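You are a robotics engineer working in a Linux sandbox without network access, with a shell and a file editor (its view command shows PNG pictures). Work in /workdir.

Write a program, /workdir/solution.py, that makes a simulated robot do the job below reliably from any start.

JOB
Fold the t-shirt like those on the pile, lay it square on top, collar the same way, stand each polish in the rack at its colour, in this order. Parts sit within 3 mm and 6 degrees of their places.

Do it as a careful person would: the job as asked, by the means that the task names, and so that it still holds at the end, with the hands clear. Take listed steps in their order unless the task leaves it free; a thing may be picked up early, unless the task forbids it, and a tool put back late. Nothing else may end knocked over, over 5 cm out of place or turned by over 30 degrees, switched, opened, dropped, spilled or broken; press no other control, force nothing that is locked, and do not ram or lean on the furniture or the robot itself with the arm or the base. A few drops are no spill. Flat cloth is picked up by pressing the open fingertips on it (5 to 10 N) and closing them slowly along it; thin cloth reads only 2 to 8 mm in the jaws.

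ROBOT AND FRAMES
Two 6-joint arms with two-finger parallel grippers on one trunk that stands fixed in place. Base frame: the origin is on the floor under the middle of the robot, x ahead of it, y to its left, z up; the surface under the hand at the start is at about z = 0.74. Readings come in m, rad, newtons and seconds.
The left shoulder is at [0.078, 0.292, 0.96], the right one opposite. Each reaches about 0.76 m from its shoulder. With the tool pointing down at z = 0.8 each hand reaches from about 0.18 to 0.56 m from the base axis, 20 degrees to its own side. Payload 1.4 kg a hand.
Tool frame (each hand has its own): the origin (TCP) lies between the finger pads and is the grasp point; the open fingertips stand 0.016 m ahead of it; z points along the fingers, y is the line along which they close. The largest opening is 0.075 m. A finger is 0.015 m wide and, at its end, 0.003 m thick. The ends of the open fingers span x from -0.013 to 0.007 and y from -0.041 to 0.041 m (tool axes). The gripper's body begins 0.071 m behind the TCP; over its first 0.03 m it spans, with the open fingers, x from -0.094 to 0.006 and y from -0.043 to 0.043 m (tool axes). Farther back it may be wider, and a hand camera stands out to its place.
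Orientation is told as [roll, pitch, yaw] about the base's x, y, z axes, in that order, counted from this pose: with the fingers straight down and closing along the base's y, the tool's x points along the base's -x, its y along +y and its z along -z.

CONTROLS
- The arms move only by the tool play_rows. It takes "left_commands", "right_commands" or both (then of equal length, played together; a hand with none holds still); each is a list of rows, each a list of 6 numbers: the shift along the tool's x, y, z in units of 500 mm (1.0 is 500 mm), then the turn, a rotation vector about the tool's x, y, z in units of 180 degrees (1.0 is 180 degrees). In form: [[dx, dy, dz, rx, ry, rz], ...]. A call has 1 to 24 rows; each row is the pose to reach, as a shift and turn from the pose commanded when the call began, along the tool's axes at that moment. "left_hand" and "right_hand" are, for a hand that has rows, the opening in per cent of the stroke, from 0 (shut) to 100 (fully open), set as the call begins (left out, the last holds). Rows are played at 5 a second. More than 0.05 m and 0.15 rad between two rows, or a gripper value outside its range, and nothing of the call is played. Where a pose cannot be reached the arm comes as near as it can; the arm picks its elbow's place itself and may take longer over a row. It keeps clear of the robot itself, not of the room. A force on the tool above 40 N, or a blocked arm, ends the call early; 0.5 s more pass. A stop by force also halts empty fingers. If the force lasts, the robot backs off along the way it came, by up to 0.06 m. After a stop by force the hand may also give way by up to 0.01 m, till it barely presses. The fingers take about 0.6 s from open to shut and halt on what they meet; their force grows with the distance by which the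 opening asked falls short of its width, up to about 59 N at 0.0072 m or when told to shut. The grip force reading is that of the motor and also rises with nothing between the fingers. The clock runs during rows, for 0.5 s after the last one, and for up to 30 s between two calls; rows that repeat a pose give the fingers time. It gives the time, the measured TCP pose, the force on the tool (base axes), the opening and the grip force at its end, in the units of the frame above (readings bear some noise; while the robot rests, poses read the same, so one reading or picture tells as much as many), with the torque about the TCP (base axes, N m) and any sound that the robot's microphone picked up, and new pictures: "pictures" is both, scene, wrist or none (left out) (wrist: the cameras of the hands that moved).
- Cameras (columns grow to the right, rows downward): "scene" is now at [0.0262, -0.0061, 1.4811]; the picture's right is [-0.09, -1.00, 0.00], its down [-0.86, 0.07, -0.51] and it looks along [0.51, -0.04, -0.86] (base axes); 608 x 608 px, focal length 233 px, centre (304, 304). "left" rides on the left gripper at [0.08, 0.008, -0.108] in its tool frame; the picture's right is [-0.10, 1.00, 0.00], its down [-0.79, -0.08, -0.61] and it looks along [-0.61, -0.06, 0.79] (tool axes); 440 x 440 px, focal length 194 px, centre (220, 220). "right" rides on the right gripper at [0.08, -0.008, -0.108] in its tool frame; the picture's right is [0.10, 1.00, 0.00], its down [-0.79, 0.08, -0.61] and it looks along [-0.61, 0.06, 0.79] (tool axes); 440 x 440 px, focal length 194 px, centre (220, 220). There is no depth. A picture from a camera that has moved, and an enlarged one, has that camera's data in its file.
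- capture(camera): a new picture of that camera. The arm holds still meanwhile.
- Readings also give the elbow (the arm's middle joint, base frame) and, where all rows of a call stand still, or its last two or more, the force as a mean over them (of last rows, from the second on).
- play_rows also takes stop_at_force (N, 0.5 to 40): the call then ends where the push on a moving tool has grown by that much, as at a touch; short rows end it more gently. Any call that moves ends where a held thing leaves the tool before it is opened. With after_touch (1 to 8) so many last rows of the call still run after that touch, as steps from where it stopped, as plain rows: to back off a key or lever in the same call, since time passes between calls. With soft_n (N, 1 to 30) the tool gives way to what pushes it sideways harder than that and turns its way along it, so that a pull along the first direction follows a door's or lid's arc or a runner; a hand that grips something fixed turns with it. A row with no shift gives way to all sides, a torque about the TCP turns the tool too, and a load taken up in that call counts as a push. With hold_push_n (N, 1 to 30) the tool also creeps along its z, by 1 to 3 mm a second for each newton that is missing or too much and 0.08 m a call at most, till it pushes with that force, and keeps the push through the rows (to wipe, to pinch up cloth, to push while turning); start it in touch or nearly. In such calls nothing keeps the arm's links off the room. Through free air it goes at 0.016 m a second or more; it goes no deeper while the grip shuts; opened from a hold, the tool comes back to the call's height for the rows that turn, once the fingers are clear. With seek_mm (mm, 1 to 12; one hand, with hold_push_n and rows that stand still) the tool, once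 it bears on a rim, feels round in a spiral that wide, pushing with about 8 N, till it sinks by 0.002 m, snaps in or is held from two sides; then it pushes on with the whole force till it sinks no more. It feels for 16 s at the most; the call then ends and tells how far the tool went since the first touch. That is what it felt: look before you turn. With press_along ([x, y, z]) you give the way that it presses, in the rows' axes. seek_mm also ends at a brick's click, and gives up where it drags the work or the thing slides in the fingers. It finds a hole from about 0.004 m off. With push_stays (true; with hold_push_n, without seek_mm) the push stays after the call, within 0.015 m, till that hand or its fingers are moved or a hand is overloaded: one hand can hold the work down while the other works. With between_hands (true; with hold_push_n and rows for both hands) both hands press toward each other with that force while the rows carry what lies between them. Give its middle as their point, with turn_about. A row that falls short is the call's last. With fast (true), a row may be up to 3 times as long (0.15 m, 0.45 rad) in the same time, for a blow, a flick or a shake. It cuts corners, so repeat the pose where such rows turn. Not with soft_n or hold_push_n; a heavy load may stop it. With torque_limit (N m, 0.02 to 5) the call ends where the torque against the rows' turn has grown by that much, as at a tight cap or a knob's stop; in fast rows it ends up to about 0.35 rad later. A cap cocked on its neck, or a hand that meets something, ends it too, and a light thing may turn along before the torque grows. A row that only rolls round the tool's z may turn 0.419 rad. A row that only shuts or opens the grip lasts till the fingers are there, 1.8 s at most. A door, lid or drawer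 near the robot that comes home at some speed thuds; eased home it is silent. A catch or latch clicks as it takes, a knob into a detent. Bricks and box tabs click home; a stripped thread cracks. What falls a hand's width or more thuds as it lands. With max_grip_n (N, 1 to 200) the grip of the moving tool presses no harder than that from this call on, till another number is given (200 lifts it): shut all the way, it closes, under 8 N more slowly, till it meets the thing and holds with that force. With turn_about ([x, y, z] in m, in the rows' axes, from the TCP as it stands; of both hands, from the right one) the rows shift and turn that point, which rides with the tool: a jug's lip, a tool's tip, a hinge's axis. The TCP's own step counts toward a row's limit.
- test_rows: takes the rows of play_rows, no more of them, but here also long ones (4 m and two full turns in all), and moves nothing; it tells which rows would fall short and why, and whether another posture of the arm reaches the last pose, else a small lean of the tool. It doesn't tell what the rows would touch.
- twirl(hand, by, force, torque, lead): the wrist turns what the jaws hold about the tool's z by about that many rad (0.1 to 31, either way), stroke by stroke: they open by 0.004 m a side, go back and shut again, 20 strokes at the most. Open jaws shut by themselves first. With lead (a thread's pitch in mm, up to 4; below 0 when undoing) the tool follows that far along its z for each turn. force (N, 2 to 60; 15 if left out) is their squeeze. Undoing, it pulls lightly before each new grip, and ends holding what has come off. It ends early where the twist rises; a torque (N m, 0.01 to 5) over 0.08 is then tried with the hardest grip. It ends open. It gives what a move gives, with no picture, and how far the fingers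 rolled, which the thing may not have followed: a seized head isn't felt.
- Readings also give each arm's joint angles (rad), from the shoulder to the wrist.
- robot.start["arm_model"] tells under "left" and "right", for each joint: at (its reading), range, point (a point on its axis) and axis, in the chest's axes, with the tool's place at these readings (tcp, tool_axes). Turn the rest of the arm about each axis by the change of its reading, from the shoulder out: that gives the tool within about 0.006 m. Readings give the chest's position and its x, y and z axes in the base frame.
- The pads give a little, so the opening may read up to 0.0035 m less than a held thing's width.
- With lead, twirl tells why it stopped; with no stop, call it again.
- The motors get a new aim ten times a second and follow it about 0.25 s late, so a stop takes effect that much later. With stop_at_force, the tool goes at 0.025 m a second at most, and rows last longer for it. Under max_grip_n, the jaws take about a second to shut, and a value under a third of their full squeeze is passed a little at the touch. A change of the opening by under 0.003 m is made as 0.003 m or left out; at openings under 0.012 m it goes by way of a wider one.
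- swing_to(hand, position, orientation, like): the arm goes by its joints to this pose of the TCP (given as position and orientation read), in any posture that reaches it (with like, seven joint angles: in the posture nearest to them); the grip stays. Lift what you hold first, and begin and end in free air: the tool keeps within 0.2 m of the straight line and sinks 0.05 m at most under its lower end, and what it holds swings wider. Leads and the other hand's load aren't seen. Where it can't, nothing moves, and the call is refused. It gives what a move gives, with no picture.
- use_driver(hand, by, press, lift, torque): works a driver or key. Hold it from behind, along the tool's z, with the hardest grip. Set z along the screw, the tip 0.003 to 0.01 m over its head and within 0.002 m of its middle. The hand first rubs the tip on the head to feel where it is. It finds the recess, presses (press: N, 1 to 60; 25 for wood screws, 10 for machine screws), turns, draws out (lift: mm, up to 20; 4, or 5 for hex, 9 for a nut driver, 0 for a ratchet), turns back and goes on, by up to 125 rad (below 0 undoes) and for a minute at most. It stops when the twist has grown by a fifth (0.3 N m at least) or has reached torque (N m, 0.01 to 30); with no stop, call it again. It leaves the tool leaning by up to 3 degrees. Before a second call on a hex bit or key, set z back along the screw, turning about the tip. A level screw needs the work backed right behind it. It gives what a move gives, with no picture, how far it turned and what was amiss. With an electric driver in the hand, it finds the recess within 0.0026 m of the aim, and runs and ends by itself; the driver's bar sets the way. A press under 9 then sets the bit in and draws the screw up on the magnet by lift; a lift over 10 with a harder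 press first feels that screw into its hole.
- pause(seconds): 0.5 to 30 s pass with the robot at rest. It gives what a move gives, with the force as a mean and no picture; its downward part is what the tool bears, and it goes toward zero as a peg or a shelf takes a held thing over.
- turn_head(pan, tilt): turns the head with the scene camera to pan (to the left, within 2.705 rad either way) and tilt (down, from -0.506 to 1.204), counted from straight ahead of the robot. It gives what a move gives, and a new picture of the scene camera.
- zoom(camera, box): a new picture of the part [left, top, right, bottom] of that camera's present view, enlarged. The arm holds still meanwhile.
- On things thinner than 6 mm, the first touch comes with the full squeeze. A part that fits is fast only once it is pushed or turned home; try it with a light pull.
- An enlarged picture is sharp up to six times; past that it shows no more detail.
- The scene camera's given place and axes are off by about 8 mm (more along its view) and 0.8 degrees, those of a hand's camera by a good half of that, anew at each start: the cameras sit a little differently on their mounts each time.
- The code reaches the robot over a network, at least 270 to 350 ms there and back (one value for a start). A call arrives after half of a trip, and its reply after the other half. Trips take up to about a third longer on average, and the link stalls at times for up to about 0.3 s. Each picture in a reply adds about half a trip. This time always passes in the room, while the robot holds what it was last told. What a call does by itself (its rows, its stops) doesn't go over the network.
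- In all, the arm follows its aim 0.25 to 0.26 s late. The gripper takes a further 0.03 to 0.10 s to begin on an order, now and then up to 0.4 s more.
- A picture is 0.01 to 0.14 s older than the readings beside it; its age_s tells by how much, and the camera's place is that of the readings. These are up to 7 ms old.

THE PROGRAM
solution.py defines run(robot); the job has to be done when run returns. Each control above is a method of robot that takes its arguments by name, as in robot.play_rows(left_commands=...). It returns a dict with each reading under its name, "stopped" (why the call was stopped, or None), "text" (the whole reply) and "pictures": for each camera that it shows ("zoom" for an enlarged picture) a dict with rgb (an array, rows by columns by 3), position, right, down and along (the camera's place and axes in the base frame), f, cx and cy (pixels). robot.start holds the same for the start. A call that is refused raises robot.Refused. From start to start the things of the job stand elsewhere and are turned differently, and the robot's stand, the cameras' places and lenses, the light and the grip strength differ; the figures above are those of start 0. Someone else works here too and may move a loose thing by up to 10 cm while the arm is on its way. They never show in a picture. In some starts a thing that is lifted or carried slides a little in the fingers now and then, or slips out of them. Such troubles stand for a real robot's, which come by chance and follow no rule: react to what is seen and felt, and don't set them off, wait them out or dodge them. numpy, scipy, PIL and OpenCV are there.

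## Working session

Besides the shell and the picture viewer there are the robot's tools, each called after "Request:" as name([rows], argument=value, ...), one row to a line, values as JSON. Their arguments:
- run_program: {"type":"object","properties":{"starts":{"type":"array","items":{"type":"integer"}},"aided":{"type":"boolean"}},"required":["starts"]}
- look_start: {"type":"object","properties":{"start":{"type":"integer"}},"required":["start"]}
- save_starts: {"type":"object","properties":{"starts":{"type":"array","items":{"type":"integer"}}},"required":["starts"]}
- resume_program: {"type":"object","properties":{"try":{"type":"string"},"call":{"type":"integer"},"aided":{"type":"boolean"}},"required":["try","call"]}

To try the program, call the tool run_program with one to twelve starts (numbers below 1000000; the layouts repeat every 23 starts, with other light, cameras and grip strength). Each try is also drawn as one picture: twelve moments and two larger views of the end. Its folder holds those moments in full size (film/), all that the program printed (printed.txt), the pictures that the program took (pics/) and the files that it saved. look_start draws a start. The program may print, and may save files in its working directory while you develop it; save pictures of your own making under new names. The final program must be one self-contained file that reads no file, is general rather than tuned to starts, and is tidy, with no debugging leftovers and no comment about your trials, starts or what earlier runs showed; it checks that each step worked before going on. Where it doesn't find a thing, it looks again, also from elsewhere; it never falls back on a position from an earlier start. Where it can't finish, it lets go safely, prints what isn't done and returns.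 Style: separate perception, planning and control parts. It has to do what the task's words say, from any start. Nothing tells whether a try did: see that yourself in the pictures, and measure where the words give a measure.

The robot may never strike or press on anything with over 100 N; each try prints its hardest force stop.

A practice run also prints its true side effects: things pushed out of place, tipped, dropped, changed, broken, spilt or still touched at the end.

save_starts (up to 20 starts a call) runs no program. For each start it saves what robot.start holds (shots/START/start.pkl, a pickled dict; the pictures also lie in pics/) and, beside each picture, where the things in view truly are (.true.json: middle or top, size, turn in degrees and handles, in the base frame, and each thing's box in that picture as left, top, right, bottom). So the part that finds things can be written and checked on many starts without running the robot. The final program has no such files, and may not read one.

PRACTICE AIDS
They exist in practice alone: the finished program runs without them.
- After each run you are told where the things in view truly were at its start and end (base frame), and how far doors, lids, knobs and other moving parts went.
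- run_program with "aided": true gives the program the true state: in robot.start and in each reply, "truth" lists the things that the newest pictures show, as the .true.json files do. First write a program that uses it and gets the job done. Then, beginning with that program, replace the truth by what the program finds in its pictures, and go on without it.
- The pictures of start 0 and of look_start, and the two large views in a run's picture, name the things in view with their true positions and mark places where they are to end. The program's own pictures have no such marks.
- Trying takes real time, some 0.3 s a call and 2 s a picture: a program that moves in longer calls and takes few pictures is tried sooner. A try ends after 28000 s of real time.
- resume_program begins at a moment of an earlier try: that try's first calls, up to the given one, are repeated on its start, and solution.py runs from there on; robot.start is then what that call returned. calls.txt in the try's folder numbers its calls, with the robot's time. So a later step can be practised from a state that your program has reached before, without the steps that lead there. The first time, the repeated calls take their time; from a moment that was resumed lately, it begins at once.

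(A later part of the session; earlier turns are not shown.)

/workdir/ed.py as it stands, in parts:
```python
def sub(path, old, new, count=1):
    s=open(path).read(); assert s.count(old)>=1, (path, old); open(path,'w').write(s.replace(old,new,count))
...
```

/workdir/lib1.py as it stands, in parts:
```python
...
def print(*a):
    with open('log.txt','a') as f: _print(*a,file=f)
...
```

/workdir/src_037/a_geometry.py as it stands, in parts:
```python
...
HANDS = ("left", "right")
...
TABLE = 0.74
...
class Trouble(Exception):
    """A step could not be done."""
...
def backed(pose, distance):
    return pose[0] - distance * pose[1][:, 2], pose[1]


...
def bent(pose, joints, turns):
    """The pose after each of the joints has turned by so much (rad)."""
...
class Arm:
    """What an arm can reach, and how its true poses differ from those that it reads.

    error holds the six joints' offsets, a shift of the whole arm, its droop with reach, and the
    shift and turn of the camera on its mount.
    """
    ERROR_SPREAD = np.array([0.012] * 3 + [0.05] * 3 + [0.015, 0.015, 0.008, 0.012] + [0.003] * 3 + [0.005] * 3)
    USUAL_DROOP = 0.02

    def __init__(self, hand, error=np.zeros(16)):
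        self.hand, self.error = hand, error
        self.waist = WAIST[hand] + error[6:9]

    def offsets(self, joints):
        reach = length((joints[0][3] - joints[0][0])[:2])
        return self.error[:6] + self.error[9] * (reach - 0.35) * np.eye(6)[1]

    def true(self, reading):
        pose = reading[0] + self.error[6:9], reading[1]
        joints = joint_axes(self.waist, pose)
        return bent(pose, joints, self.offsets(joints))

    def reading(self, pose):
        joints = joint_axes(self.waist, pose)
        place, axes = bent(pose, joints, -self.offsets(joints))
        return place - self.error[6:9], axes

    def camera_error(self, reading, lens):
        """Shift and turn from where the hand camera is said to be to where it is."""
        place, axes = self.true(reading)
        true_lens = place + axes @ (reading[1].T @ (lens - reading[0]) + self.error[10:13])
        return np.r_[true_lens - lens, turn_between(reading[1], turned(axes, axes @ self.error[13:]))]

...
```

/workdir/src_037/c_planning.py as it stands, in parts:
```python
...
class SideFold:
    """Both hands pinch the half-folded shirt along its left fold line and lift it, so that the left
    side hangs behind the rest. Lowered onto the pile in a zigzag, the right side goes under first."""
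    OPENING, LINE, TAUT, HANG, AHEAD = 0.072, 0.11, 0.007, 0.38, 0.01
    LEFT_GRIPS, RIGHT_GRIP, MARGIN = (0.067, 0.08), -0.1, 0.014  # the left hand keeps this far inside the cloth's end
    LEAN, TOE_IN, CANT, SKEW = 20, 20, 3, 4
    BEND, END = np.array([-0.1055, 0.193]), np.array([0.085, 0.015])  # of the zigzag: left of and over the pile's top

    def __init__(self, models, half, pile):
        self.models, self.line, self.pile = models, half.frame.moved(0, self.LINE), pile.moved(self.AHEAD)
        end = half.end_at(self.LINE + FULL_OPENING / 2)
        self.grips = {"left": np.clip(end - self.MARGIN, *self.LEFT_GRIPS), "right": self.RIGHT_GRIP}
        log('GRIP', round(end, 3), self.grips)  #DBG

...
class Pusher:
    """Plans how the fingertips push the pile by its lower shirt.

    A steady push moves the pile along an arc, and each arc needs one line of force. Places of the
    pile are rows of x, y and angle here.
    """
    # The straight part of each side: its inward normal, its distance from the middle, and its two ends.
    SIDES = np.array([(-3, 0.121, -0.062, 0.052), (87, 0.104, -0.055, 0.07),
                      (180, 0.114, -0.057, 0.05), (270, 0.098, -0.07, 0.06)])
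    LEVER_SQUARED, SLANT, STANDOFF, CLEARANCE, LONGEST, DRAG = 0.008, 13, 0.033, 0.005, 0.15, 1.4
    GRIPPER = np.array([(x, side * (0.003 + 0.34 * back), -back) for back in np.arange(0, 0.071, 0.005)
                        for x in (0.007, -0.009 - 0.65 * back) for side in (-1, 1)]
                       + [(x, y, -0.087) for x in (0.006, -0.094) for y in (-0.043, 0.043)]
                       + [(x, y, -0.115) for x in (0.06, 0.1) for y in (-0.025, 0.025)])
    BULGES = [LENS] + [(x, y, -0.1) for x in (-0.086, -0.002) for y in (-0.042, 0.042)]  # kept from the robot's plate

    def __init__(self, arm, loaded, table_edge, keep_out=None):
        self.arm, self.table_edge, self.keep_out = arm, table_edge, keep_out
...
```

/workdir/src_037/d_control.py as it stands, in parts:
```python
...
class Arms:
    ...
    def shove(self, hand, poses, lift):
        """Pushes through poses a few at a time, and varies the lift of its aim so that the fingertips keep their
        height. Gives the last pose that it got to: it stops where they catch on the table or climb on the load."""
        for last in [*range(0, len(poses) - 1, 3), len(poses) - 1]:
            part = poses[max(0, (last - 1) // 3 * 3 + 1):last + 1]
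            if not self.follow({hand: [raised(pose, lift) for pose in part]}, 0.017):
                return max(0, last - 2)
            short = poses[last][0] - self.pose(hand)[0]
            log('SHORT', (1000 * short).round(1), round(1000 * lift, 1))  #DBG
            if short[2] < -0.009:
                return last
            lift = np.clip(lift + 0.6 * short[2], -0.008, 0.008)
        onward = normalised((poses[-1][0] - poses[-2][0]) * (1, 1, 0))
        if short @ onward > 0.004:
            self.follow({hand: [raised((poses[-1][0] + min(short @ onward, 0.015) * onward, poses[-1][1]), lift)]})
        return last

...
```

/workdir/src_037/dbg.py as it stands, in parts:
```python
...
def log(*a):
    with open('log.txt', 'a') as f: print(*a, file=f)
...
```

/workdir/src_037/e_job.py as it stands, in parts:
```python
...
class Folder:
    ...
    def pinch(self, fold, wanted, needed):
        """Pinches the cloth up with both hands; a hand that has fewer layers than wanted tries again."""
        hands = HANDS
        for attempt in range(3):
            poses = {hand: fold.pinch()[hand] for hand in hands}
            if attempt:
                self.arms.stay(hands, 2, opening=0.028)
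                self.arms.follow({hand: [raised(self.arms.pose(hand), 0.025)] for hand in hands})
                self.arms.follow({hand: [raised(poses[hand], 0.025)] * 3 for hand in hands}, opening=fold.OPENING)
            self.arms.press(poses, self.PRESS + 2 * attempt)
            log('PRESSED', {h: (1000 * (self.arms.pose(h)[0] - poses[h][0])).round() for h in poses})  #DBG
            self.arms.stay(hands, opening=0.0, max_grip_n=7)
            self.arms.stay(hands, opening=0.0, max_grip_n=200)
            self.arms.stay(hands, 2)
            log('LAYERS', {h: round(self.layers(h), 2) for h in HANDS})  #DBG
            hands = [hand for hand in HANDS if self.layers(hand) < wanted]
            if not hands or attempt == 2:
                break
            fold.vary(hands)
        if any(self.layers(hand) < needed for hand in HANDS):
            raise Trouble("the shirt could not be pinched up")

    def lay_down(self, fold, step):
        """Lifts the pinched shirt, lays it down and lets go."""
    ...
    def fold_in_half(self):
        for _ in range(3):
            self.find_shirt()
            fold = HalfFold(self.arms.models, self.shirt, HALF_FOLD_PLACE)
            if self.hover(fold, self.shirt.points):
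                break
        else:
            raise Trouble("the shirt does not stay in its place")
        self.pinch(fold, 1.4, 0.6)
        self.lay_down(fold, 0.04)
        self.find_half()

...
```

```bash
cd /workdir && python3 t52.py -3 180 270 | cut -c1-140 | sed 's/_start/_/' | awk '{print}' | head -170
```

```text
036_3001 - -3 c 9 0.05 climb [4, -2, -2] lift [2, 0, 1] 6/6
034_12 - -3 o -4 -0.032 climb [-2, 3, 3, 0] lift [1, 2, 0, -1] 8/8
034_13 - -3 o 9 -0.032 climb [-2, 1, 2, 1, 0] lift [0, 1, 1, 0, -1] 10/10
034_15 - -3 o 8 -0.032 climb [-1, 2, 1, 1, 0, 0] lift [1, 1, 0, 0, 0, 0] 13/13
034_16 - -3 o 7 -0.032 climb [0, 3, 0, 1, 1] lift [1, 1, -1, -1, -1] 12/12
034_18 - -3 o -6 -0.032 climb [1, 2, 1, 1] lift [1, 0, -1, -1] 7/7
034_19 - -3 o -5 -0.032 climb [8, 6, 6] lift [1, -4, -7] 6/6
034_2 - -3 o -5 -0.032 climb [0, 2, 2] lift [1, 1, 0] 6/6
034_20 - -3 o -5 -0.032 climb [1, 1, 1, 1] lift [1, 0, 0, -1] 8/8
034_22 - -3 o -4 -0.032 climb [0, 4, 2] lift [1, 1, -1] 5/5
034_6 - -3 o -5 -0.032 climb [-1, 2, 2, 0] lift [1, 2, 0, -1] 7/7
036_3000 - -3 o -3 -0.032 climb [-1, 2] lift [1, 1] 3/3
036_3002 - -3 o -5 -0.032 climb [0, 2, 2, 1] lift [1, 1, 0, -2] 8/8
036_3003 - -3 o -5 -0.032 climb [0, 2, 2] lift [1, 1, 0] 5/5
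036_3005 - -3 o 9 -0.032 climb [-1, 0, 2, 3, 1, 0] lift [1, 1, 1, 0, -2, -2] 13/13
036_3006 - -3 o 7 -0.032 climb [0, 4, 2, 3, 3, -1] lift [1, 1, -1, -2, -4, -5] 13/13
036_3008 - -3 o -5 -0.032 climb [-1, 3, 1, 0] lift [1, 2, 0, -1] 7/7
036_3009 - -3 o 10 -0.032 climb [2, 2, 0, 0, -1] lift [0, -1, -2, -2, -2] 12/12
036_3010 - -3 o -5 -0.032 climb [-1, 2, 2, 1] lift [1, 1, 0, -1] 8/8
036_3011 - -3 o -6 -0.032 climb [2, 2, 1, 0, 0] lift [1, 0, -1, -2, -2] 10/10
036_3011 - -3 o 1 -0.032 climb [0, 2] lift [1, 1] 2/2
037_3012 - -3 o -4 -0.032 climb [-2, 4, 2] lift [1, 2, -1] 5/5
037_3014 - -3 o -5 -0.032 climb [-1, 2, 0] lift [1, 1, 0] 6/6
037_3015 - -3 o -5 -0.032 climb [0, 4, 1, 0] lift [1, 1, -1, -1] 7/7
037_3019 - -3 o -5 -0.032 climb [3, 2, 1, 1] lift [1, -1, -2, -3] 7/7
037_3023 - -3 o 3 -0.032 climb [-1, 4, 4] lift [1, 1, -1] 5/5
034_3 - -3 o -5 -0.031 climb [0, 2, 2] lift [1, 1, 0] 6/6
037_3016 - -3 o -5 -0.031 climb [0, 2, 3, 2] lift [1, 1, 0, -2] 7/7
037_3013 - -3 o -5 -0.03 climb [-2, 4, 2] lift [1, 2, 0] 6/6
037_3017 - -3 o -5 -0.03 climb [1, 1, 2, 1] lift [1, 0, -1, -2] 7/7
037_3020 - -3 o -4 -0.026 climb [-1, 5, 1, 2, 0] lift [1, 1, -1, -2, -3] 10/10
034_5 - -3 o -3 -0.021 climb [-1, 2, 1] lift [1, 1, 0] 4/4
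036_3007 - -3 o -4 -0.02 climb [-2, 4, 3] lift [1, 2, -1] 5/5
037_3018 - -3 o -3 -0.013 climb [-1, -1] lift [0, 1] 3/3
037_3021 - -3 o -7 -0.011 climb [-1, 3, 2, 1] lift [1, 1, 0, -2] 8/8
036_3004 - -3 o -1 0.011 climb [0, 0] lift [0, 1] 2/2
036_3001 - -3 o 5 0.022 climb [2, -2] lift [2, 0] 2/2
036_3001 - -3 o 1 0.022 climb [-2, 0] lift [0, 1] 2/2
034_13 - 180 o -5 -0.027 climb [-2, 0, 0] lift [-1, 1, 0] 6/6
034_15 - 180 o -5 -0.027 climb [0, -1, -1] lift [-1, -1, 0] 6/6
034_16 - 180 o -3 -0.027 climb [-2, 0, 0] lift [-1, 0, 0] 5/5
036_3005 - 180 o -5 -0.027 climb [2, -1, -2] lift [-1, -2, -1] 6/6
036_3006 - 180 o -4 -0.027 climb [-1, 0, 0] lift [-1, 0, 0] 5/5
036_3009 - 180 o -5 -0.027 climb [-3, 1, 1] lift [-1, 1, 1] 6/6
036_3011 - 180 o -2 -0.027 climb [-1, -1] lift [0, 1] 2/2
037_3019 - 180 o -1 -0.027 climb [0, -1] lift [0, 0] 2/2
036_3001 - 180 o 2 0.02 climb [0, 3] lift [1, 1] 2/2
036_3001 L -3 c 10 -0.053 climb [6, 8, 8, 7] lift [3, -1, -5, -8] 8/8
037_3022 L -3 c -2 -0.047 climb [6] lift [8] 0/2
036_3005 L -3 c 0 -0.032 climb [5, 0] lift [4, 1] 2/2
036_3001 L -3 o -1 -0.032 climb [4, 1] lift [2, 0] 2/2
037_3015 L -3 o 2 -0.012 climb [0, -1] lift [2, 1] 1/1
034_12 L -3 o 8 0.022 climb [0, 0] lift [1, 2] 3/3
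034_13 L -3 o 5 0.022 climb [1, 0, -1] lift [1, 1, 1] 4/4
034_15 L -3 o 9 0.022 climb [0, 0, 0] lift [1, 2, 2] 4/4
034_2 L -3 o 5 0.022 climb [-1, 0] lift [2, 2] 3/3
034_22 L -3 o 5 0.022 climb [0, 0, 1] lift [1, 1, 1] 4/4
034_3 L -3 o 4 0.022 climb [0, 0, -1] lift [1, 2, 2] 4/4
034_5 L -3 o 8 0.022 climb [0, -2, -1] lift [1, 1, 2] 6/6
034_6 L -3 o 3 0.022 climb [1, 0] lift [2, 1] 3/3
036_3000 L -3 o 10 0.022 climb [0, -1, 0] lift [1, 2, 2] 4/4
036_3001 L -3 o 6 0.022 climb [-2, 0] lift [1, 2] 3/3
036_3002 L -3 o 9 0.022 climb [0, 0, 1] lift [1, 2, 2] 4/4
036_3003 L -3 o 9 0.022 climb [0, 0, 0] lift [1, 2, 1] 4/4
036_3004 L -3 o 7 0.022 climb [0, 0, 1] lift [1, 1, 1] 6/6
036_3006 L -3 o 0 0.022 climb [-1, 0] lift [1, 2] 3/3
036_3008 L -3 o 7 0.022 climb [0, -1] lift [1, 1] 3/3
036_3011 L -3 o 3 0.022 climb [] lift [] 0/2
036_3011 L -3 o 4 0.022 climb [] lift [] 0/2
036_3011 L -3 o 3 0.022 climb [] lift [] 0/2
036_3011 L -3 o 4 0.022 climb [2, 2] lift [2, 0] 2/2
036_3011 L -3 o 3 0.022 climb [2, 2] lift [2, 0] 2/2
036_3011 L -3 o 4 0.022 climb [] lift [] 0/2
036_3011 L -3 o 5 0.022 climb [] lift [] 0/2
036_3011 L -3 o 5 0.022 climb [] lift [] 0/2
037_3017 L -3 o 3 0.022 climb [1, 1] lift [1, 1] 2/2
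037_3018 L -3 o 9 0.022 climb [-1, 0, 0] lift [1, 2, 2] 6/6
037_3022 L -3 o 5 0.022 climb [1, 0, 0, -1] lift [1, 0, 1, 1] 8/8
036_3001 L 180 c 0 0.028 climb [-2, 6, 5, 5] lift [-1, 0, -4, -7] 9/9
034_13 L 180 c 5 0.035 climb [0, 4, 9] lift [0, 0, -3] 6/6
034_15 L 180 c 4 0.036 climb [-2, 0] lift [0, 1] 3/3
034_13 L 180 c 6 0.037 climb [-2, 9] lift [0, 2] 3/8
034_16 L 180 c 8 0.05 climb [0, 6, 2, -3, -1] lift [1, 1, -3, -4, -2] 10/10
036_3005 L 180 c 10 0.05 climb [-2, 4, 6, 2] lift [0, 1, -2, -5] 9/9
034_12 L 180 o 3 0.02 climb [-4, 5, 3, 1, 1] lift [1, 3, 0, -1, -2] 10/10
034_15 L 180 o 5 0.02 climb [0, 2, 2, 2] lift [1, 1, 0, -1] 8/8
034_18 L 180 o 9 0.02 climb [-1, 3, 2, 0] lift [1, 2, 0, -1] 8/8
034_19 L 180 o 6 0.02 climb [6, 4, 4] lift [1, -2, -5] 6/6
034_2 L 180 o 9 0.02 climb [-2, 3, 4, 3] lift [1, 2, 0, -2] 8/8
034_20 L 180 o 7 0.02 climb [-2, 4, 2, 1] lift [1, 2, 0, -2] 9/9
034_22 L 180 o 10 0.02 climb [1, 4, 2] lift [1, 1, -2] 6/6
034_3 L 180 o 7 0.02 climb [-1, 3, 3, 3] lift [1, 2, 0, -2] 7/7
034_6 L 180 o 3 0.02 climb [0, 5, 2, -1] lift [1, 1, -2, -3] 9/9
036_3000 L 180 o 6 0.02 climb [-3, 2, 3] lift [1, 3, 1] 5/5
036_3001 L 180 o 11 0.02 climb [-1, 2, 4, 2] lift [1, 2, 1, -1] 7/7
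036_3002 L 180 o 4 0.02 climb [-1, 2, 2, 2] lift [1, 1, 0, -2] 9/9
036_3003 L 180 o 6 0.02 climb [0, 2, 2] lift [1, 1, 0] 6/6
036_3006 L 180 o 4 0.02 climb [-1, 4, 5, 1, -4] lift [1, 1, -1, -4, -4] 11/11
036_3007 L 180 o 10 0.02 climb [-1, 3, 3] lift [1, 2, 0] 5/5
036_3008 L 180 o 5 0.02 climb [-1, 2, 3, 3] lift [1, 2, 0, -1] 8/8
036_3009 L 180 o 4 0.02 climb [-2, 3, 3, 0] lift [1, 2, 0, -2] 8/8
036_3010 L 180 o 8 0.02 climb [-2, 3, 1, 3, 1] lift [1, 2, 1, 0, -2] 10/10
036_3011 L 180 o 9 0.02 climb [-1, 4, 4, 1, -1] lift [1, 2, 0, -3, -4] 11/11
037_3012 L 180 o 12 0.02 climb [-1, 3, 2] lift [1, 2, 0] 5/5
037_3013 L 180 o 9 0.02 climb [-1, 7, 9] lift [1, 2, -3] 5/5
037_3014 L 180 o 8 0.02 climb [-1, 3, 2, 2] lift [1, 2, 0, -2] 7/7
037_3015 L 180 o 6 0.02 climb [0, 6, 2, 1] lift [1, 1, -2, -4] 8/8
037_3016 L 180 o 6 0.02 climb [1, 3, 4, 3] lift [1, 1, -1, -4] 8/8
037_3017 L 180 o 11 0.02 climb [0, 4, 4] lift [1, 1, -1] 6/6
037_3019 L 180 o 10 0.02 climb [-1, 4, 2, 1] lift [1, 2, 0, -1] 7/7
037_3020 L 180 o 9 0.02 climb [-1, 3, 4, 1, 1] lift [1, 2, 0, -3, -3] 10/10
037_3021 L 180 o 11 0.02 climb [-2, 6, 8, 9] lift [1, 2, -1, -6] 8/8
037_3023 L 180 o 4 0.02 climb [0, 6, 9] lift [1, 1, -3] 6/6
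037_3022 L 270 c 10 -0.003 climb [-1, 4, 0, 1] lift [1, 2, -1, -1] 8/8
037_3018 L 270 c -5 0.018 climb [-4, -3] lift [1, 3] 2/2
037_3022 L 270 c 2 0.022 climb [3, 1, 1, 1] lift [3, 1, 0, 0] 8/8
036_3007 L 270 c 5 0.025 climb [4, 1, 0, 1] lift [3, 1, 0, 0] 7/7
034_19 L 270 c 1 0.028 climb [4] lift [3] 1/6
036_3001 L 270 c -10 0.032 climb [6, 1, 0, 2] lift [4, 0, 0, 0] 7/7
034_19 L 270 c -2 0.036 climb [3, 3, 3] lift [2, 0, -1] 6/6
037_3020 L 270 c -7 0.037 climb [3, 1, -1, 0] lift [2, 0, 0, 0] 9/9
034_3 L 270 c -4 0.039 climb [4, 0, 0, 0] lift [3, 1, 0, 0] 8/8
037_3013 L 270 c -4 0.039 climb [4, 1, 1, 1] lift [3, 1, 0, 0] 7/7
034_5 L 270 c -5 0.04 climb [2, 1, 1, 1] lift [2, 1, 0, 0] 8/8
034_18 L 270 c 0 0.042 climb [1, 0, 0, 0, 0] lift [2, 2, 2, 2, 2] 10/10
037_3015 L 270 c 2 0.042 climb [4, 3, 2] lift [3, 0, -2] 6/6
037_3022 L 270 c -7 0.042 climb [5, 0, 1, 1] lift [4, 1, 1, 0] 8/8
034_20 L 270 c 0 0.044 climb [1, 0, 0, 0] lift [2, 1, 1, 2] 9/9
036_3001 L 270 c -13 0.045 climb [4, 0, -1, 0] lift [3, 0, 0, 0] 7/7
036_3004 L 270 c -9 0.045 climb [5, 0, 1, 0] lift [4, 1, 0, 0] 8/8
037_3018 L 270 c -8 0.045 climb [-4, 12] lift [1, 4] 3/4
034_22 L 270 c -5 0.046 climb [4, 0, 0, 1] lift [3, 1, 1, 0] 7/7
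036_3007 L 270 c -2 0.046 climb [3, 1, 0, 0] lift [4, 2, 2, 2] 7/7
034_2 L 270 c -3 0.047 climb [3, 2, 0] lift [3, 1, 0] 6/6
034_12 L 270 c -5 0.048 climb [1, 1, 1, 2] lift [3, 2, 2, 1] 9/9
034_6 L 270 c 1 0.048 climb [5, 6, 6] lift [3, 0, -3] 6/6
036_3002 L 270 c -8 0.049 climb [4, 1, 1, 1, 0] lift [3, 1, 0, 0, -1] 10/10
037_3016 L 270 c -3 0.05 climb [4, 0, 1, 1] lift [3, 1, 1, 0] 7/7
037_3017 L 270 c -6 0.05 climb [3, 0, 0, 1] lift [4, 2, 2, 2] 9/9
037_3021 L 270 c 1 0.05 climb [4, 1, 0, 0] lift [1, -1, -1, -1] 7/7
036_3006 L 270 c 9 0.051 climb [2, 1, 2, 0, 0] lift [2, 1, 0, -1, -1] 10/10
036_3008 L 270 c -6 0.051 climb [2, 0, 1, 2, 1] lift [3, 1, 1, 0, -1] 10/10
037_3014 L 270 c 2 0.052 climb [3, 0, -1] lift [3, 2, 2] 6/6
037_3013 L 270 c -7 0.053 climb [3, 1, 1, 0] lift [3, 1, 1, 0] 7/7
036_3010 L 270 c 0 0.056 climb [2, 1, -1, 0] lift [2, 0, 0, 0] 8/8
037_3015 L 270 c -3 0.057 climb [4, 1, 0] lift [3, 1, 1] 6/6
034_5 L 270 c -12 0.058 climb [4, 0, 1, 1] lift [4, 2, 2, 1] 8/8
037_3019 L 270 c -2 0.058 climb [4, 0, -1] lift [2, 0, 0] 6/6
037_3012 L 270 c -5 0.059 climb [6, -1, -1, 1] lift [4, 0, 0, 1] 7/7
037_3018 L 270 c -12 0.059 climb [5, 1, 1, 0] lift [4, 1, 0, 0] 8/8
036_3000 L 270 c -6 0.06 climb [2, 0, 3, -1] lift [3, 2, 2, 0] 9/9
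036_3003 L 270 c -2 0.06 climb [3, 1, 0, 0] lift [3, 1, 1, 1] 9/9
036_3009 L 270 c 0 0.06 climb [4, 2, 0, 0] lift [4, 1, 0, 0] 9/9
037_3023 L 270 c 0 0.06 climb [5, 0, 0, 1] lift [4, 1, 0, 0] 9/9
034_13 L 270 o -8 -0.04 climb [-1, 0, -1] lift [1, 1, 2] 6/6
034_13 L 270 o -13 -0.04 climb [1, -1] lift [2, 1] 1/1
034_20 L 270 o -9 -0.04 climb [2, -1] lift [2, 1] 1/1
037_3018 L 270 o -4 -0.04 climb [-1, -3] lift [1, 2] 3/3
034_5 L 270 o 6 0.006 climb [-3, 6, -2, 1] lift [1, 3, 0, 1] 8/8
037_3021 L 270 o 4 0.011 climb [4, -1, -1, -1, 1] lift [3, 0, 1, 1, 2] 10/10
036_3004 L 270 o -1 0.025 climb [4, 1, 0, 0, 1, 1] lift [2, 0, 0, -1, -1, -1] 15/15
034_19 L 270 o -1 0.028 climb [4, 4, 4] lift [3, 1, -2] 4/4
037_3017 L 270 o 2 0.028 climb [4, 0, -1, 1] lift [3, 0, 0, 0] 9/9
034_13 L 270 o -3 0.03 climb [4, 0, 0, 0] lift [3, 1, 1, 1] 9/9
034_15 L 270 o 9 0.03 climb [2, 1, 2, 1] lift [3, 2, 1, 0] 8/8
034_16 L 270 o 1 0.03 climb [1, 0, 1, 1, 1] lift [3, 2, 2, 2, 1] 12/12
034_2 L 270 o -1 0.03 climb [2, 2, 0] lift [3, 1, 0] 6/6
034_22 L 270 o -5 0.03 climb [3, 2, 1, 1] lift [3, 1, 0, 0] 7/7
034_3 L 270 o -6 0.03 climb [4, 0, 0, 0] lift [3, 0, 1, 1] 8/8
034_6 L 270 o 0 0.03 climb [4, -1, 1] lift [2, 0, 1] 6/6
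```

```bash
cd /workdir && grep -n -B6 -A6 "TEXT" runs/037_start3022/log.txt | cut -c1-230 | head -60
```

```text
(no output)
```

```bash
cd /workdir && cat > t53.py <<'E'
import glob,re,numpy as np,sys,io,contextlib
with contextlib.redirect_stdout(io.StringIO()):
    import t52
for d in sorted(glob.glob('runs/03[4678]_start*')):
    t=open(d+'/log.txt').read()
    P=re.findall(r"PRESSED (.*)",t); out=[]
    for p in P:
        out.append({h[0]:int(float(v.split(',')[2])) for h,v in re.findall(r"'(\w+)': array\(\[(.*?)\]",p)})
    R=[r for r in t52.rows if r['d']==d[5:]]
    f=lambda side:[[int(round(-s[2])) for s in r['sh'][:3]] for r in R if r['side']==side][:2]
    print(d[5:].replace('start',''),re.search(r'CAL right ([\d.]{4})',t)[1],[o.get('r') for o in out],[o.get('l') for o in out],f(87),f(-3)[:1],f(180)[:1])
E
python3 t53.py; grep -n -B8 -A6 "force" runs/037_start3022/log.txt | cut -c1-230 | head -40
```

```text
034_12 0.87 [-4, -1] [0, 1] [[-4, -2, 0], [-5, -2, 1]] [[-2, 3, 3]] [[-4, 5, 3]]
034_13 0.79 [-4, -1] [-2, -1] [[-3, 4, 3], [-1, 0, 0]] [[-2, 1, 2]] [[-2, 0, 0]]
034_15 0.77 [0, 3] [-4, -2] [[-2, 4, 4]] [[-1, 2, 1]] [[0, -1, -1]]
034_16 0.77 [-2, -1] [-2, -1] [[-1, 3, 3], [-1, 1]] [[0, 3, 0]] [[-2, 0, 0]]
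034_18 0.82 [2, 5, None] [-5, -4, -3] [[0, 0, -1], [-1, -1, -2]] [[1, 2, 1]] [[-1, 3, 2]]
034_19 0.75 [8, 9] [-2, -2] [[8, 7, 6], [7, 6, 6]] [[8, 6, 6]] [[6, 4, 4]]
034_2 0.83 [2, 3] [-2, -3] [[0, 3, 0], [-1, -1, -1]] [[0, 2, 2]] [[-2, 3, 4]]
034_20 0.82 [1, 4] [-2, 0] [[1, 0, -1]] [[1, 1, 1]] [[-2, 4, 2]]
034_22 0.85 [2, 4] [0, 1] [[0, 4, 2], [-1, -1, -1]] [[0, 4, 2]] [[1, 4, 2]]
034_3 0.75 [-1, 2] [2, 1] [[0, 3, 1], [-2, -1, -1]] [[0, 2, 2]] [[-1, 3, 3]]
034_5 0.77 [-1, 2, None] [-6, -4, -4] [[-2, 4, 2], [-4, 0, 1]] [[-1, 2, 1]] []
034_6 0.85 [-5, -2] [1, 3] [[-2, 5, 3], [-3, -1, -1]] [[-1, 2, 2]] [[0, 5, 2]]
036_3000 0.79 [-3, 1] [-1, 2] [[-7, 10], [-5, 10]] [[-1, 2]] [[-3, 2, 3]]
036_3001 0.80 [-3, 0] [1, 4] [[-3, 6, 9], [0, 2, 2]] [[4, -2, -2]] [[0, 3]]
036_3002 0.84 [-3, -1] [-6, -2] [[-3, 0, -1], [-4, 0, 0]] [[0, 2, 2]] [[-1, 2, 2]]
036_3003 0.76 [2, 5] [-3, 1] [[0, 2, 1]] [[0, 2, 2]] [[0, 2, 2]]
036_3004 0.72 [1, 6] [-3, -2] [[0, 4, 3], [-2, 1, 0]] [[0, 0]] []
036_3005 0.73 [0, 4] [-4, -2] [[-3, 3, 3]] [[-1, 0, 2]] [[2, -1, -2]]
036_3006 0.84 [-3, -1] [-3, -1] [[-2, 5, 4]] [[0, 4, 2]] [[-1, 0, 0]]
036_3007 0.81 [0, 2] [-5, -5] [[-3, 2, 2], [-3, 1, 1]] [[-2, 4, 3]] [[-1, 3, 3]]
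036_3008 0.80 [-1, 2] [-5, -3] [[-2, 2, 0], [-2, -1, -1]] [[-1, 3, 1]] [[-1, 2, 3]]
036_3009 0.82 [0, 3] [0, 1] [[1, -1, -2]] [[2, 2, 0]] [[-3, 1, 1]]
036_3010 0.78 [-2, 2] [-6, -5] [[-2, -2, -1]] [[-1, 2, 2]] [[-2, 3, 1]]
036_3011 0.82 [1, 3] [-4, -1] [[4, 2, 1]] [[2, 2, 1]] [[-1, -1]]
037_3012 0.86 [-1, 2] [-3, 0] [[-2, 3, 3], [-3, -1, 0]] [[-2, 4, 2]] [[-1, 3, 2]]
037_3013 0.83 [-5, 1] [1, 2] [[-6, 4, 7], [-2, 4, 4]] [[-2, 4, 2]] [[-1, 7, 9]]
037_3014 0.84 [1, 4] [-2, 1] [[-2, 4, 2], [-3, 0, 0]] [[-1, 2, 0]] [[-1, 3, 2]]
037_3015 0.84 [1, 2] [1, 1] [[-1, 2, 2], [-2, -3, 0]] [[0, 4, 1]] [[0, 6, 2]]
037_3016 0.76 [1, 4] [0, 0] [[1, 2, 1], [-1, -2, -1]] [[0, 2, 3]] [[1, 3, 4]]
037_3017 0.85 [3, 6] [-2, -1] [[2, 2, 2], [0, 0, -1]] [[1, 1, 2]] [[0, 4, 4]]
037_3018 0.74 [-2, 2] [-7, -3] [[-2, 4, 3], [-2, 0, 1]] [[-1, -1]] []
037_3019 0.79 [2, 5] [-1, 0] [[5, 3, 2], [2, 1, 0]] [[3, 2, 1]] [[0, -1]]
037_3020 0.83 [0, 4] [-4, -3] [[-2, 1, 3]] [[-1, 5, 1]] [[-1, 3, 4]]
037_3021 0.80 [-4, -1] [4, 4] [[-5, 3, 1], [-3, 0, 0]] [[-1, 3, 2]] [[-2, 6, 8]]
037_3022 0.80 [2, 4] [-3, -1] [[2, 5, 3], [0, 2, 2]] [[1, 0, 0]] []
037_3023 0.76 [-5, 0] [-2, 1] [[-5, 9], [-4, 9, 8]] [[-1, 4, 4]] [[0, 6, 9]]
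```

```bash
cd /workdir && awk '/NEAT/{f=1} f' runs/037_start3022/log.txt | grep -v "rel" | cut -c1-190 | sed -n 1,75p | grep -n -E "PLAN|PILE|REACHED|shove|push" | tail -32
```

```text
16:REACHED 8 8
21:PILE F(0.4402,-0.2667,60.3) expected F(0.4278,-0.2657,52.8) 0.9978460073471069
22:PLAN 0.58 0.659 0.753 9 270.0 -7 0.042 [ 0.516  -0.3542 34.8385]
24: 334.5 push:1592 r3 p [ 0.348 -0.157  0.755] err [0 1 1] rot [0 0 0] F [0 1 1] gap 0.0 39 
25: 335.8 shove:1351 r2 p [ 0.375 -0.175  0.755] err [-2 -1  1] rot [0 0 0] F [-3  0  1] gap 0.0 40 
27: 337.8 shove:1351 r6 p [ 0.422 -0.189  0.75 ] err [-4  5 -1] rot [1 1 1] F [-2  0  1] gap 0.0 40 
29: 339.8 shove:1351 r6 p [ 0.468 -0.215  0.75 ] err [-3  6  0] rot [1 1 1] F [-2  0  0] gap 0.0 40 
31: 341.5 shove:1351 r4 p [ 0.497 -0.236  0.75 ] err [-1  7  1] rot [1 0 1] F [-1  2  0] gap 0.0 40 
33: 342.5 shove:1360 r1 p [ 0.502 -0.24   0.749] err [0 7 0] rot [1 0 1] F [-5 -1  2] gap 0.0 40 
34: 343.9 push:1596 r3 p [ 0.48  -0.216  0.755] err [ 0  0 -2] rot [0 0 0] F [ 5  0 -3] gap 0.0 40 
35:REACHED 8 8
39:PILE F(0.5059,-0.3558,24.9) expected F(0.5160,-0.3542,34.8) 0.989700436592102
40:PLAN 0.413 0.513 0.619 9 270.0 2 0.022 [ 0.5379 -0.4657  3.1267]
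42: 356.5 push:1592 r3 p [ 0.472 -0.219  0.753] err [1 0 2] rot [0 0 0] F [ 0 -1  1] gap 0.0 40 
43: 358.0 shove:1351 r2 p [ 0.483 -0.248  0.751] err [-2  2  1] rot [0 0 0] F [3 3 0] gap 0.0 39 
45: 359.5 shove:1351 r3 p [ 0.515 -0.281  0.748] err [-3  7  0] rot [1 0 1] F [-7  2  3] gap 0.0 39 
47: 360.9 shove:1351 r3 p [ 0.545 -0.32   0.749] err [ 2 10  1] rot [1 0 1] F [-4  0  1] gap 0.0 39 
49: 362.2 shove:1351 r2 p [ 0.56  -0.351  0.748] err [3 9 1] rot [ 1 -1  1] F [-4  1  1] gap 0.0 40 
51: 363.2 shove:1360 r1 p [ 0.563 -0.357  0.748] err [3 9 1] rot [ 1 -1  1] F [-9  3  4] gap 0.0 40 
52: 364.7 push:1596 r3 p [ 0.554 -0.327  0.75 ] err [-2 -1 -6] rot [0 1 0] F [ 5  0 -3] gap 0.0 40 
53:REACHED 8 8
57:PILE F(0.5326,-0.4669,-7.4) expected F(0.5379,-0.4657,3.1) 0.9846149682998657
58:PLAN 0.338 0.401 0.51 9 270.0 10 -0.003 [  0.5264  -0.58   -18.5008]
60: 375.5 push:1592 r3 p [ 0.552 -0.33   0.752] err [1 0 4] rot [0 0 0] F [ 1 -1  0] gap 0.0 40 
61: 376.7 shove:1351 r2 p [ 0.547 -0.358  0.747] err [ 0  5 -2] rot [0 0 0] F [ 6  1 -1] gap 0.0 40 
63: 378.1 shove:1351 r3 p [ 0.558 -0.397  0.751] err [ 4 10  2] rot [ 1 -1  1] F [-1  1  0] gap 0.0 40 
65: 379.5 shove:1351 r3 p [ 0.563 -0.442  0.748] err [4 9 1] rot [ 1 -1  1] F [-4  2  0] gap 0.0 40 
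67: 380.7 shove:1351 r2 p [ 0.565 -0.472  0.748] err [5 8 2] rot [ 1 -1  1] F [-12   4   2] gap 0.0 40 
69: 381.8 shove:1360 r1 p [ 0.566 -0.48   0.748] err [6 8 2] rot [ 1 -1  1] F [-2  2  2] gap 0.0 40 
70: 383.3 push:1596 r3 p [ 0.573 -0.449  0.758] err [3 1 3] rot [0 0 0] F [ 6 -2 -1] gap 0.0 40 
71:REACHED 8 8
75:PILE F(0.5112,-0.5769,-26.9) expected F(0.5264,-0.5800,-18.5) 0.9800463318824768
```

```bash
cd /workdir && awk '/NEAT/{f=1} f' runs/037_start3022/log.txt | grep -v "rel" | cut -c1-230 | sed -n 75,96p; grep -m1 PILE runs/037_start3022/log.txt; cat runs/037_start3022/calls.txt | grep -i -n "stop" | head
```

```text
PILE F(0.5112,-0.5769,-26.9) expected F(0.5264,-0.5800,-18.5) 0.9800463318824768
PLAN 0.226 0.375 0.571 9 -3.0 -2 -0.047 [  0.5263  -0.5851 -20.6083]
 392.9 go:1320 r14 p [ 0.349 -0.549  0.775] err [ 2 -2  3] rot [0 0 0] F [ 1 -1  2] gap 0.0 39 
 394.3 push:1592 r3 p [ 0.348 -0.548  0.756] err [ 1 -1  2] rot [0 0 0] F [-1  0  1] gap 0.0 40 
 395.7 shove:1351 r2 p [ 0.372 -0.563  0.752] err [-4  1 -2] rot [0 1 0] F [-4  2  2] gap 0.0 39 
SHORT [ 3.7 -1.2 -5.6] 7.7
 398.7 shove:1351 r2 p [ 0.374 -0.568  0.751] err [-16  19   0] rot [ 1  1 -5] F [0 0 0] gap 0.0 39 
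 400.0 push:1596 r2 p [ 0.347 -0.548  0.753] err [ 0  0 -2] rot [0 0 0] F [ 3 -3 -2] gap 0.0 40 
REACHED 0 2
 402.0 go:1320 r6 p [ 0.346 -0.546  0.867] err [-2  2 -3] rot [0 0 0] F [ 0  0 -1] gap 0.0 40 
 404.6 go:1320 r8 p [ 0.482 -0.501  0.936] err [-2 -1  2] rot [0 0 0] F [-11   3  -4] gap 0.0 40 
 405.6 view_pile:1574 r1 p [ 0.482 -0.501  0.936] err [-2  0  2] rot [0 0 0] F [-2  1 -1] gap 0.0 39 
PILE F(0.5196,-0.5770,-24.6) expected F(0.5112,-0.5769,-26.9) 0.9803308844566345
 407.4 go:1320 r4 p [ 0.49  -0.503  0.935] err [-1 -1  1] rot [0 0 0] F [-6  2 -1] gap 0.0 40 
 408.5 view_pile:1574 r1 p [ 0.49  -0.502  0.935] err [-1 -1  1] rot [0 0 0] F [0 0 0] gap 0.0 40 
 413.9 go:1320 r22 p [ 0.161 -0.64   0.928] err [ 1  0 -1] rot [0 0 0] F [ 0  2 -3] gap 0.0 40 
NEAT [-2. -5.] -3.0 [3. 5.]
 416.1 go:1320 l4 p [0.25  0.581 0.929] err [ 0  1 -1] rot [0 0 0] F [0 0 0] gap 27.9 0 
SURVEY F(0.6509,0.2477,-108.1) 1.0424218 set() {0: array([0.354, 0.32 , 0.74 ]), 1: array([0.456, 0.322, 0.74 ]), 2: array([0.396, 0.416, 0.74 ]), 3: array([0.422, 0.27 , 0.74 ]), 4: array([0.528, 0.246, 0.74 ])}
MOVE 2 Move(cost=np.float64(0.48), lean=np.float64(40.0), pick=np.float64(18.601254917452852), put=np.float64(-1.6697273069552823), goal=array([0.6968, 0.2853, 0.75  ]))
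 421.5 go:1320 l14 p [0.402 0.419 0.817] err [0 1 0] rot [0 0 0] F [-2 -1  3] gap 39.9 0 
 422.6 see_bottle:1708 l1 p [0.402 0.418 0.817] err [0 0 0] rot [0 0 0] F [0 0 1] gap 39.9 0 
PILE F(0.5272,-0.5801,-18.6) expected F(0.5257,-0.5809,-18.9) 0.9816890954971313
```

```bash
cd /workdir && grep -n "SKEW\|BEND, END" src_034/c_planning.py; python3 mont.py 4 380 runs/034_start*/c_laid.png; grep -h NEAT runs/034_*/log.txt
```

```text
63:    HANG, LEAN, TOE_IN, AHEAD, SKEW = 0.38, 20, 20, 0.01, 0
64:    BEND, END = np.array([-0.1055, 0.193]), np.array([0.085, 0.015])  # of the zigzag: left of and over the pile's top
81:        return self.pile.moved(self.GRIPS["left"], left, self.SKEW * (1 - done)).moved(-self.GRIPS["left"])
NEAT [15.  1.] 2.3 [ 6. 12.]
NEAT [1. 2.] -1.8 [9. 8.]
NEAT [ 6. -2.] 0.4 [0. 2.]
NEAT [ 7. -0.] -1.5 [8. 6.]
NEAT [-2. 12.] 1.2 [-2. 20.]
NEAT [ 8. -2.] 0.8 [-3. 13.]
NEAT [9. 6.] -0.4 [ 4. 13.]
NEAT [-3.  0.] -1.3 [9. 2.]
NEAT [1. 2.] -0.1 [0. 6.]
NEAT [6. 6.] 3.7 [ 1. 11.]
NEAT [16. 21.] 8.3 [-3. 25.]
NEAT [7. 3.] 0.1 [ 7. 14.]
```

View /workdir/m.png

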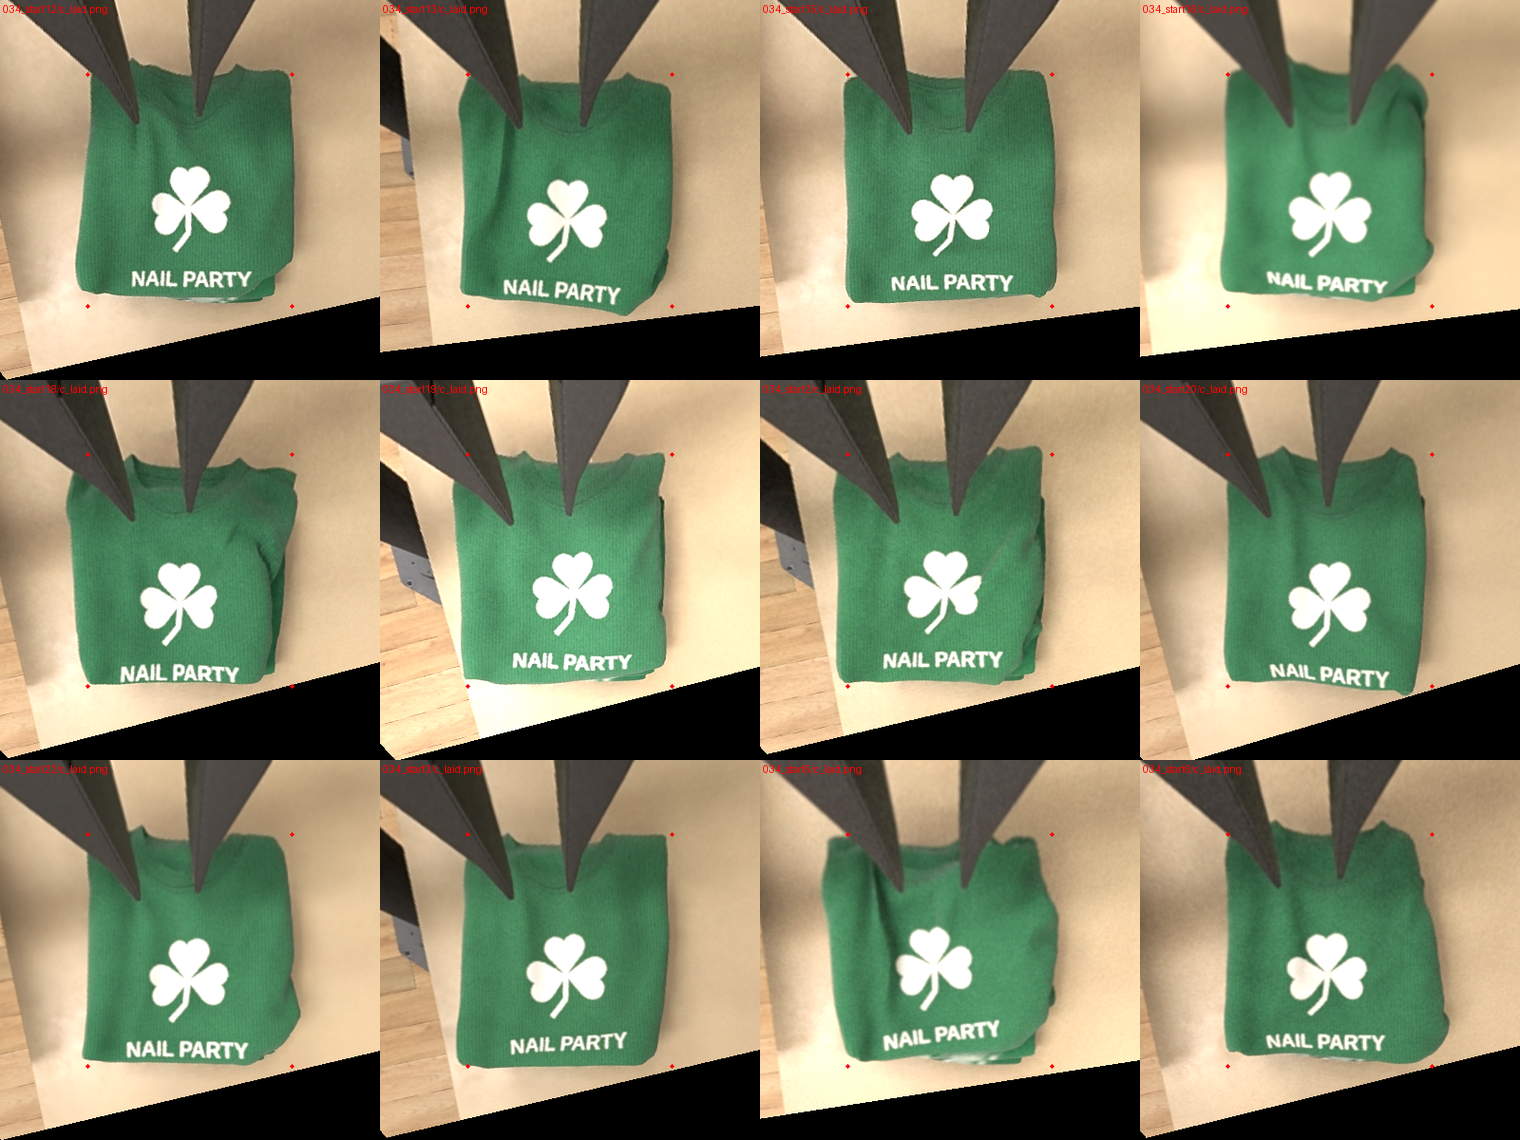

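```bash
cd /workdir && python3 - <<'E'
from ed import *
g='src/a_geometry.py'
sub(g,'''    shift and turn of the camera on its mount.
    """''','''    shift and turn of the camera on its mount. short is how far the fingertips stand back from
    where that puts them, which only a touch can tell.
    """''')
sub(g,"self.hand, self.error = hand, error\n","self.hand, self.error, self.short = hand, error, 0.0\n")
sub(g,"        return bent(pose, joints, self.offsets(joints))\n","        return backed(bent(pose, joints, self.offsets(joints)), self.short)\n")
sub(g,'''    def reading(self, pose):
''','''    def reading(self, pose):
        pose = backed(pose, -self.short)
''')
sub(g,"        place, axes = self.true(reading)\n","        place, axes = backed(self.true(reading), -self.short)\n")
j='src/e_job.py'
sub(j,'''a hand that has fewer layers than wanted tries again."""
        hands = HANDS
''','''a hand that has fewer layers than wanted tries again.
        Gives the heights at which the fingertips seemed to be when they first bore on the cloth."""
        hands, heights = HANDS, {}
''')
sub(j,'''            log('PRESSED\'''','''            heights = heights or {hand: self.arms.pose(hand)[0][2] for hand in HANDS}
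            log('PRESSED\'''')
sub(j,'''            raise Trouble("the shirt could not be pinched up")
''','''            raise Trouble("the shirt could not be pinched up")
        return heights
''')
sub(j,'''        self.pinch(fold, 1.4, 0.6)
''','''        for hand, height in self.pinch(fold, 1.4, 0.6).items():
            self.arms.models[hand].short += np.clip(TABLE + self.LAYER / 2 - height, -0.01, 0.01)
''')
c='src/d_control.py'
sub(c,"if short[2] < -0.009:","if short[2] < -0.008:")
sub(c,"lift = np.clip(lift + 0.6 * short[2], -0.008, 0.008)","lift = np.clip(lift + short[2] * (0.7 if short[2] < 0 else 0.2), -0.008, 0.008)")
p='src/c_planning.py'
sub(p,"0.008, 13, 0.033, 0.005, 0.15, 1.4","0.008, 13, 0.033, 0.004, 0.15, 1.4")
sub(p,"20, 20, 3, 4","20, 20, 3, 3")
E
grep -h "^HELD" runs/03[67]_*/log.txt | python3 -c "
import sys,re,numpy as np
R=[]
for l in sys.stdin:
    a=re.findall(r'\[(.*?)\]',l); R.append([float(l.split()[1])]+list(map(float,a[0].split()))+list(map(float,a[1].split())))
R=np.array(R); print(len(R)); print(np.percentile(R,[0,5,50,95,100],axis=0).round(1))"
grep -h "^PRE " runs/03[67]_*/log.txt | python3 -c "
import sys,re,numpy as np
R=[]
for l in sys.stdin:
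    a=re.findall(r'\[(.*?)\]',l); R.append([float(l.split()[-1])]+list(map(float,a[0].split())))
R=np.array(R); print(len(R)); print(np.percentile(R,[0,5,50,95,100],axis=0).round(1))"; grep -c "TRY RIM" runs/03[67]_*/log.txt | grep -v ":0"
```

```text
181
[[  0.3  -3.   -2.3 -10.2  -2.5  -1.4]
 [  0.7  -1.2  -0.3  -0.9  -1.5  -0.8]
 [  0.9   0.1   1.    0.   -0.4   0.2]
 [  1.    1.2   3.2   0.7   0.8   1.2]
 [  1.    5.    5.    9.1   3.4   2.2]]
169
[[  0.5 -11.9  -6.2  -3.7]
 [  0.8  -7.5  -4.2  -2. ]
 [  0.9  -0.6   0.2   0.9]
 [  0.9   4.4   3.9   3.5]
 [  1.    8.3   5.3   9.3]]
runs/036_start3002/log.txt:1
runs/036_start3004/log.txt:1
runs/036_start3006/log.txt:1
runs/036_start3009/log.txt:1
runs/037_start3013/log.txt:2
runs/037_start3016/log.txt:2
runs/037_start3018/log.txt:1
runs/037_start3021/log.txt:4
```

```bash
cd /workdir && for s in 3021 3013 3016; do echo == $s; grep -E "^(MOVE|HELD|SIGHT|TRY|STAGE|PRE |SET|ASIDE)" runs/037_start$s/log.txt | sed 's/np.float64//g; s/cost=([0-9.]*), //; s/\([0-9]\.[0-9]\{3\}\)[0-9]*/\1/g' | cut -c1-120 | grep -B7 -A8 "TRY RIM" | head -50; done
```

```text
== 3021
TRY IN
MOVE 0 Move(lean=(14.0), pick=(-3.466), put=(8.742), goal=array([0.568 , 0.294, 0.75  ]))
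PRE 0 [2.8 2.6 1.2] 0.76
HELD 0.74 moved [-0.1  0.6 -0.7] tilt [-0.6  0.1]
SIGHT 0 rack [-2.1  2.8  2.7] 0.55
STAGE 10 [-0.9  0.9 -1.9]
STAGE 7 [ 5.9  2.  -1. ]
TRY RIM
HELD 0.79 moved [-0.3  0.1 -0. ] tilt [-0.7 -0. ]
SIGHT 0 rack [-3.   3.8  3.3] 0.52
STAGE 10 [ 3.4 -0.4 -2.8]
STAGE 7 [ 9.7  1.2 -3. ]
STAGE 5 [11.1 -0.7 -4.6]
TRY RIM
HELD 0.76 moved [-0.1 -0.1  0.1] tilt [0.1 0.3]
SIGHT 0 rack [-1.1  3.4  1.6] 0.57
STAGE 10 [ 3.  -0.1 -0.5]
STAGE 7 [ 9.9 -0.8 -1. ]
TRY RIM
HELD 0.32 moved [-1.9  2.1  0.1] tilt [-1.   1.2]
SIGHT 0 rack [-2.4  3.4  2.5] 0.54
STAGE 10 [ 3.7  1.8 -1.7]
STAGE 7 [10.  -1.1 -1.9]
TRY RIM
HELD 0.76 moved [-0.3  0.4 -0.6] tilt [-0.7  0.2]
SET [-1.1  0.1  0.6]
MOVE 0 Move(lean=(14.0), pick=(13.604), put=(8.647), goal=array([0.567, 0.294, 0.75  ]))
PRE 0 [2.9 3.9 1.4] 0.77
HELD 0.67 moved [ 0.1  0.5 -0.9] tilt [-0.7  0.9]
SIGHT 0 rack [-1.4  1.8  1.9] 0.59
STAGE 10 [-0.3 -0.6 -5. ]
STAGE 5 [ 1.1 -1.2 -6.2]
== 3013
MOVE 4 Move(lean=(28.0), pick=(-10.442), put=(-2.577), goal=array([0.622, 0.282, 0.75  ]))
PRE 4 [ 2.2 -1.7 -0.2] 0.91
HELD 0.87 moved [ 0.3  0.9 -0.5] tilt [-1.1 -0.2]
SIGHT 4 rack [5.2 0.5 0.3] 0.75
STAGE 10 [0.8 0.5 0.4]
STAGE 7 [ 4.8  0.7 -6.6]
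STAGE 5 [ 4.   0.6 -5.7]
TRY RIM
HELD 0.89 moved [-0.1  0.1 -0.2] tilt [ 0.3 -0.1]
SIGHT 4 rack [ 4.5 -1.4  0.5] 0.73
STAGE 10 [ 4.1 -0.3 -6.9]
STAGE 5 [ 3.4 -0.2 -5.5]
TRY RIM
HELD 0.94 moved [0.  0.1 0.3] tilt [ 0.5 -0.4]
SIGHT 4 rack [ 3.3 -1.2  0.4] 0.72
STAGE 10 [ 3.7 -2.  -3.1]
STAGE 7 [ 6.6 -2.2 -4.9]
STAGE 5 [ 4.2 -3.  -6.1]
TRY IN
== 3016
SET [-2.8 -1.  -2.2]
MOVE 0 Move(lean=(44.0), pick=(-8.373), put=(-23.820), goal=array([0.691, 0.150, 0.75  ]))
PRE 0 [ 3.6 -1.9 -3.7] 0.71
HELD 0.57 moved [ 5.  -1.2 -3.4] tilt [ 0.7 -1.3]
SIGHT 0 rack [ 0.5 -3.9 -4.1] 0.87
STAGE 10 [ 0.7 -0.5 -0.6]
STAGE 7 [ 2.7 -0.1 -1.1]
TRY RIM
HELD 0.7 moved [-1.4  0.5  0.3] tilt [ 3.4 -1.3]
SIGHT 0 rack [ 0.4 -4.4 -0.5] 0.88
STAGE 10 [ 0.8 -0.4  0.5]
STAGE 7 [3.2 1.  0.2]
TRY RIM
HELD 0.64 moved [-0.1  0.3  0.1] tilt [ 1.4 -1.2]
SIGHT 0 rack [ 0.5 -4.2 -0.1] 0.89
STAGE 10 [ 1.   1.4 -3.6]
STAGE 7 [ 6.3  2.1 -7.6]
STAGE 5 [  7.   -1.8 -11.6]
TRY IN
MOVE 1 Move(lean=(38.0), pick=(52.689), put=(-20.003), goal=array([0.673, 0.197, 0.75  ]))
PRE 1 [-0.1 -5.7 -3.5] 0.83
```

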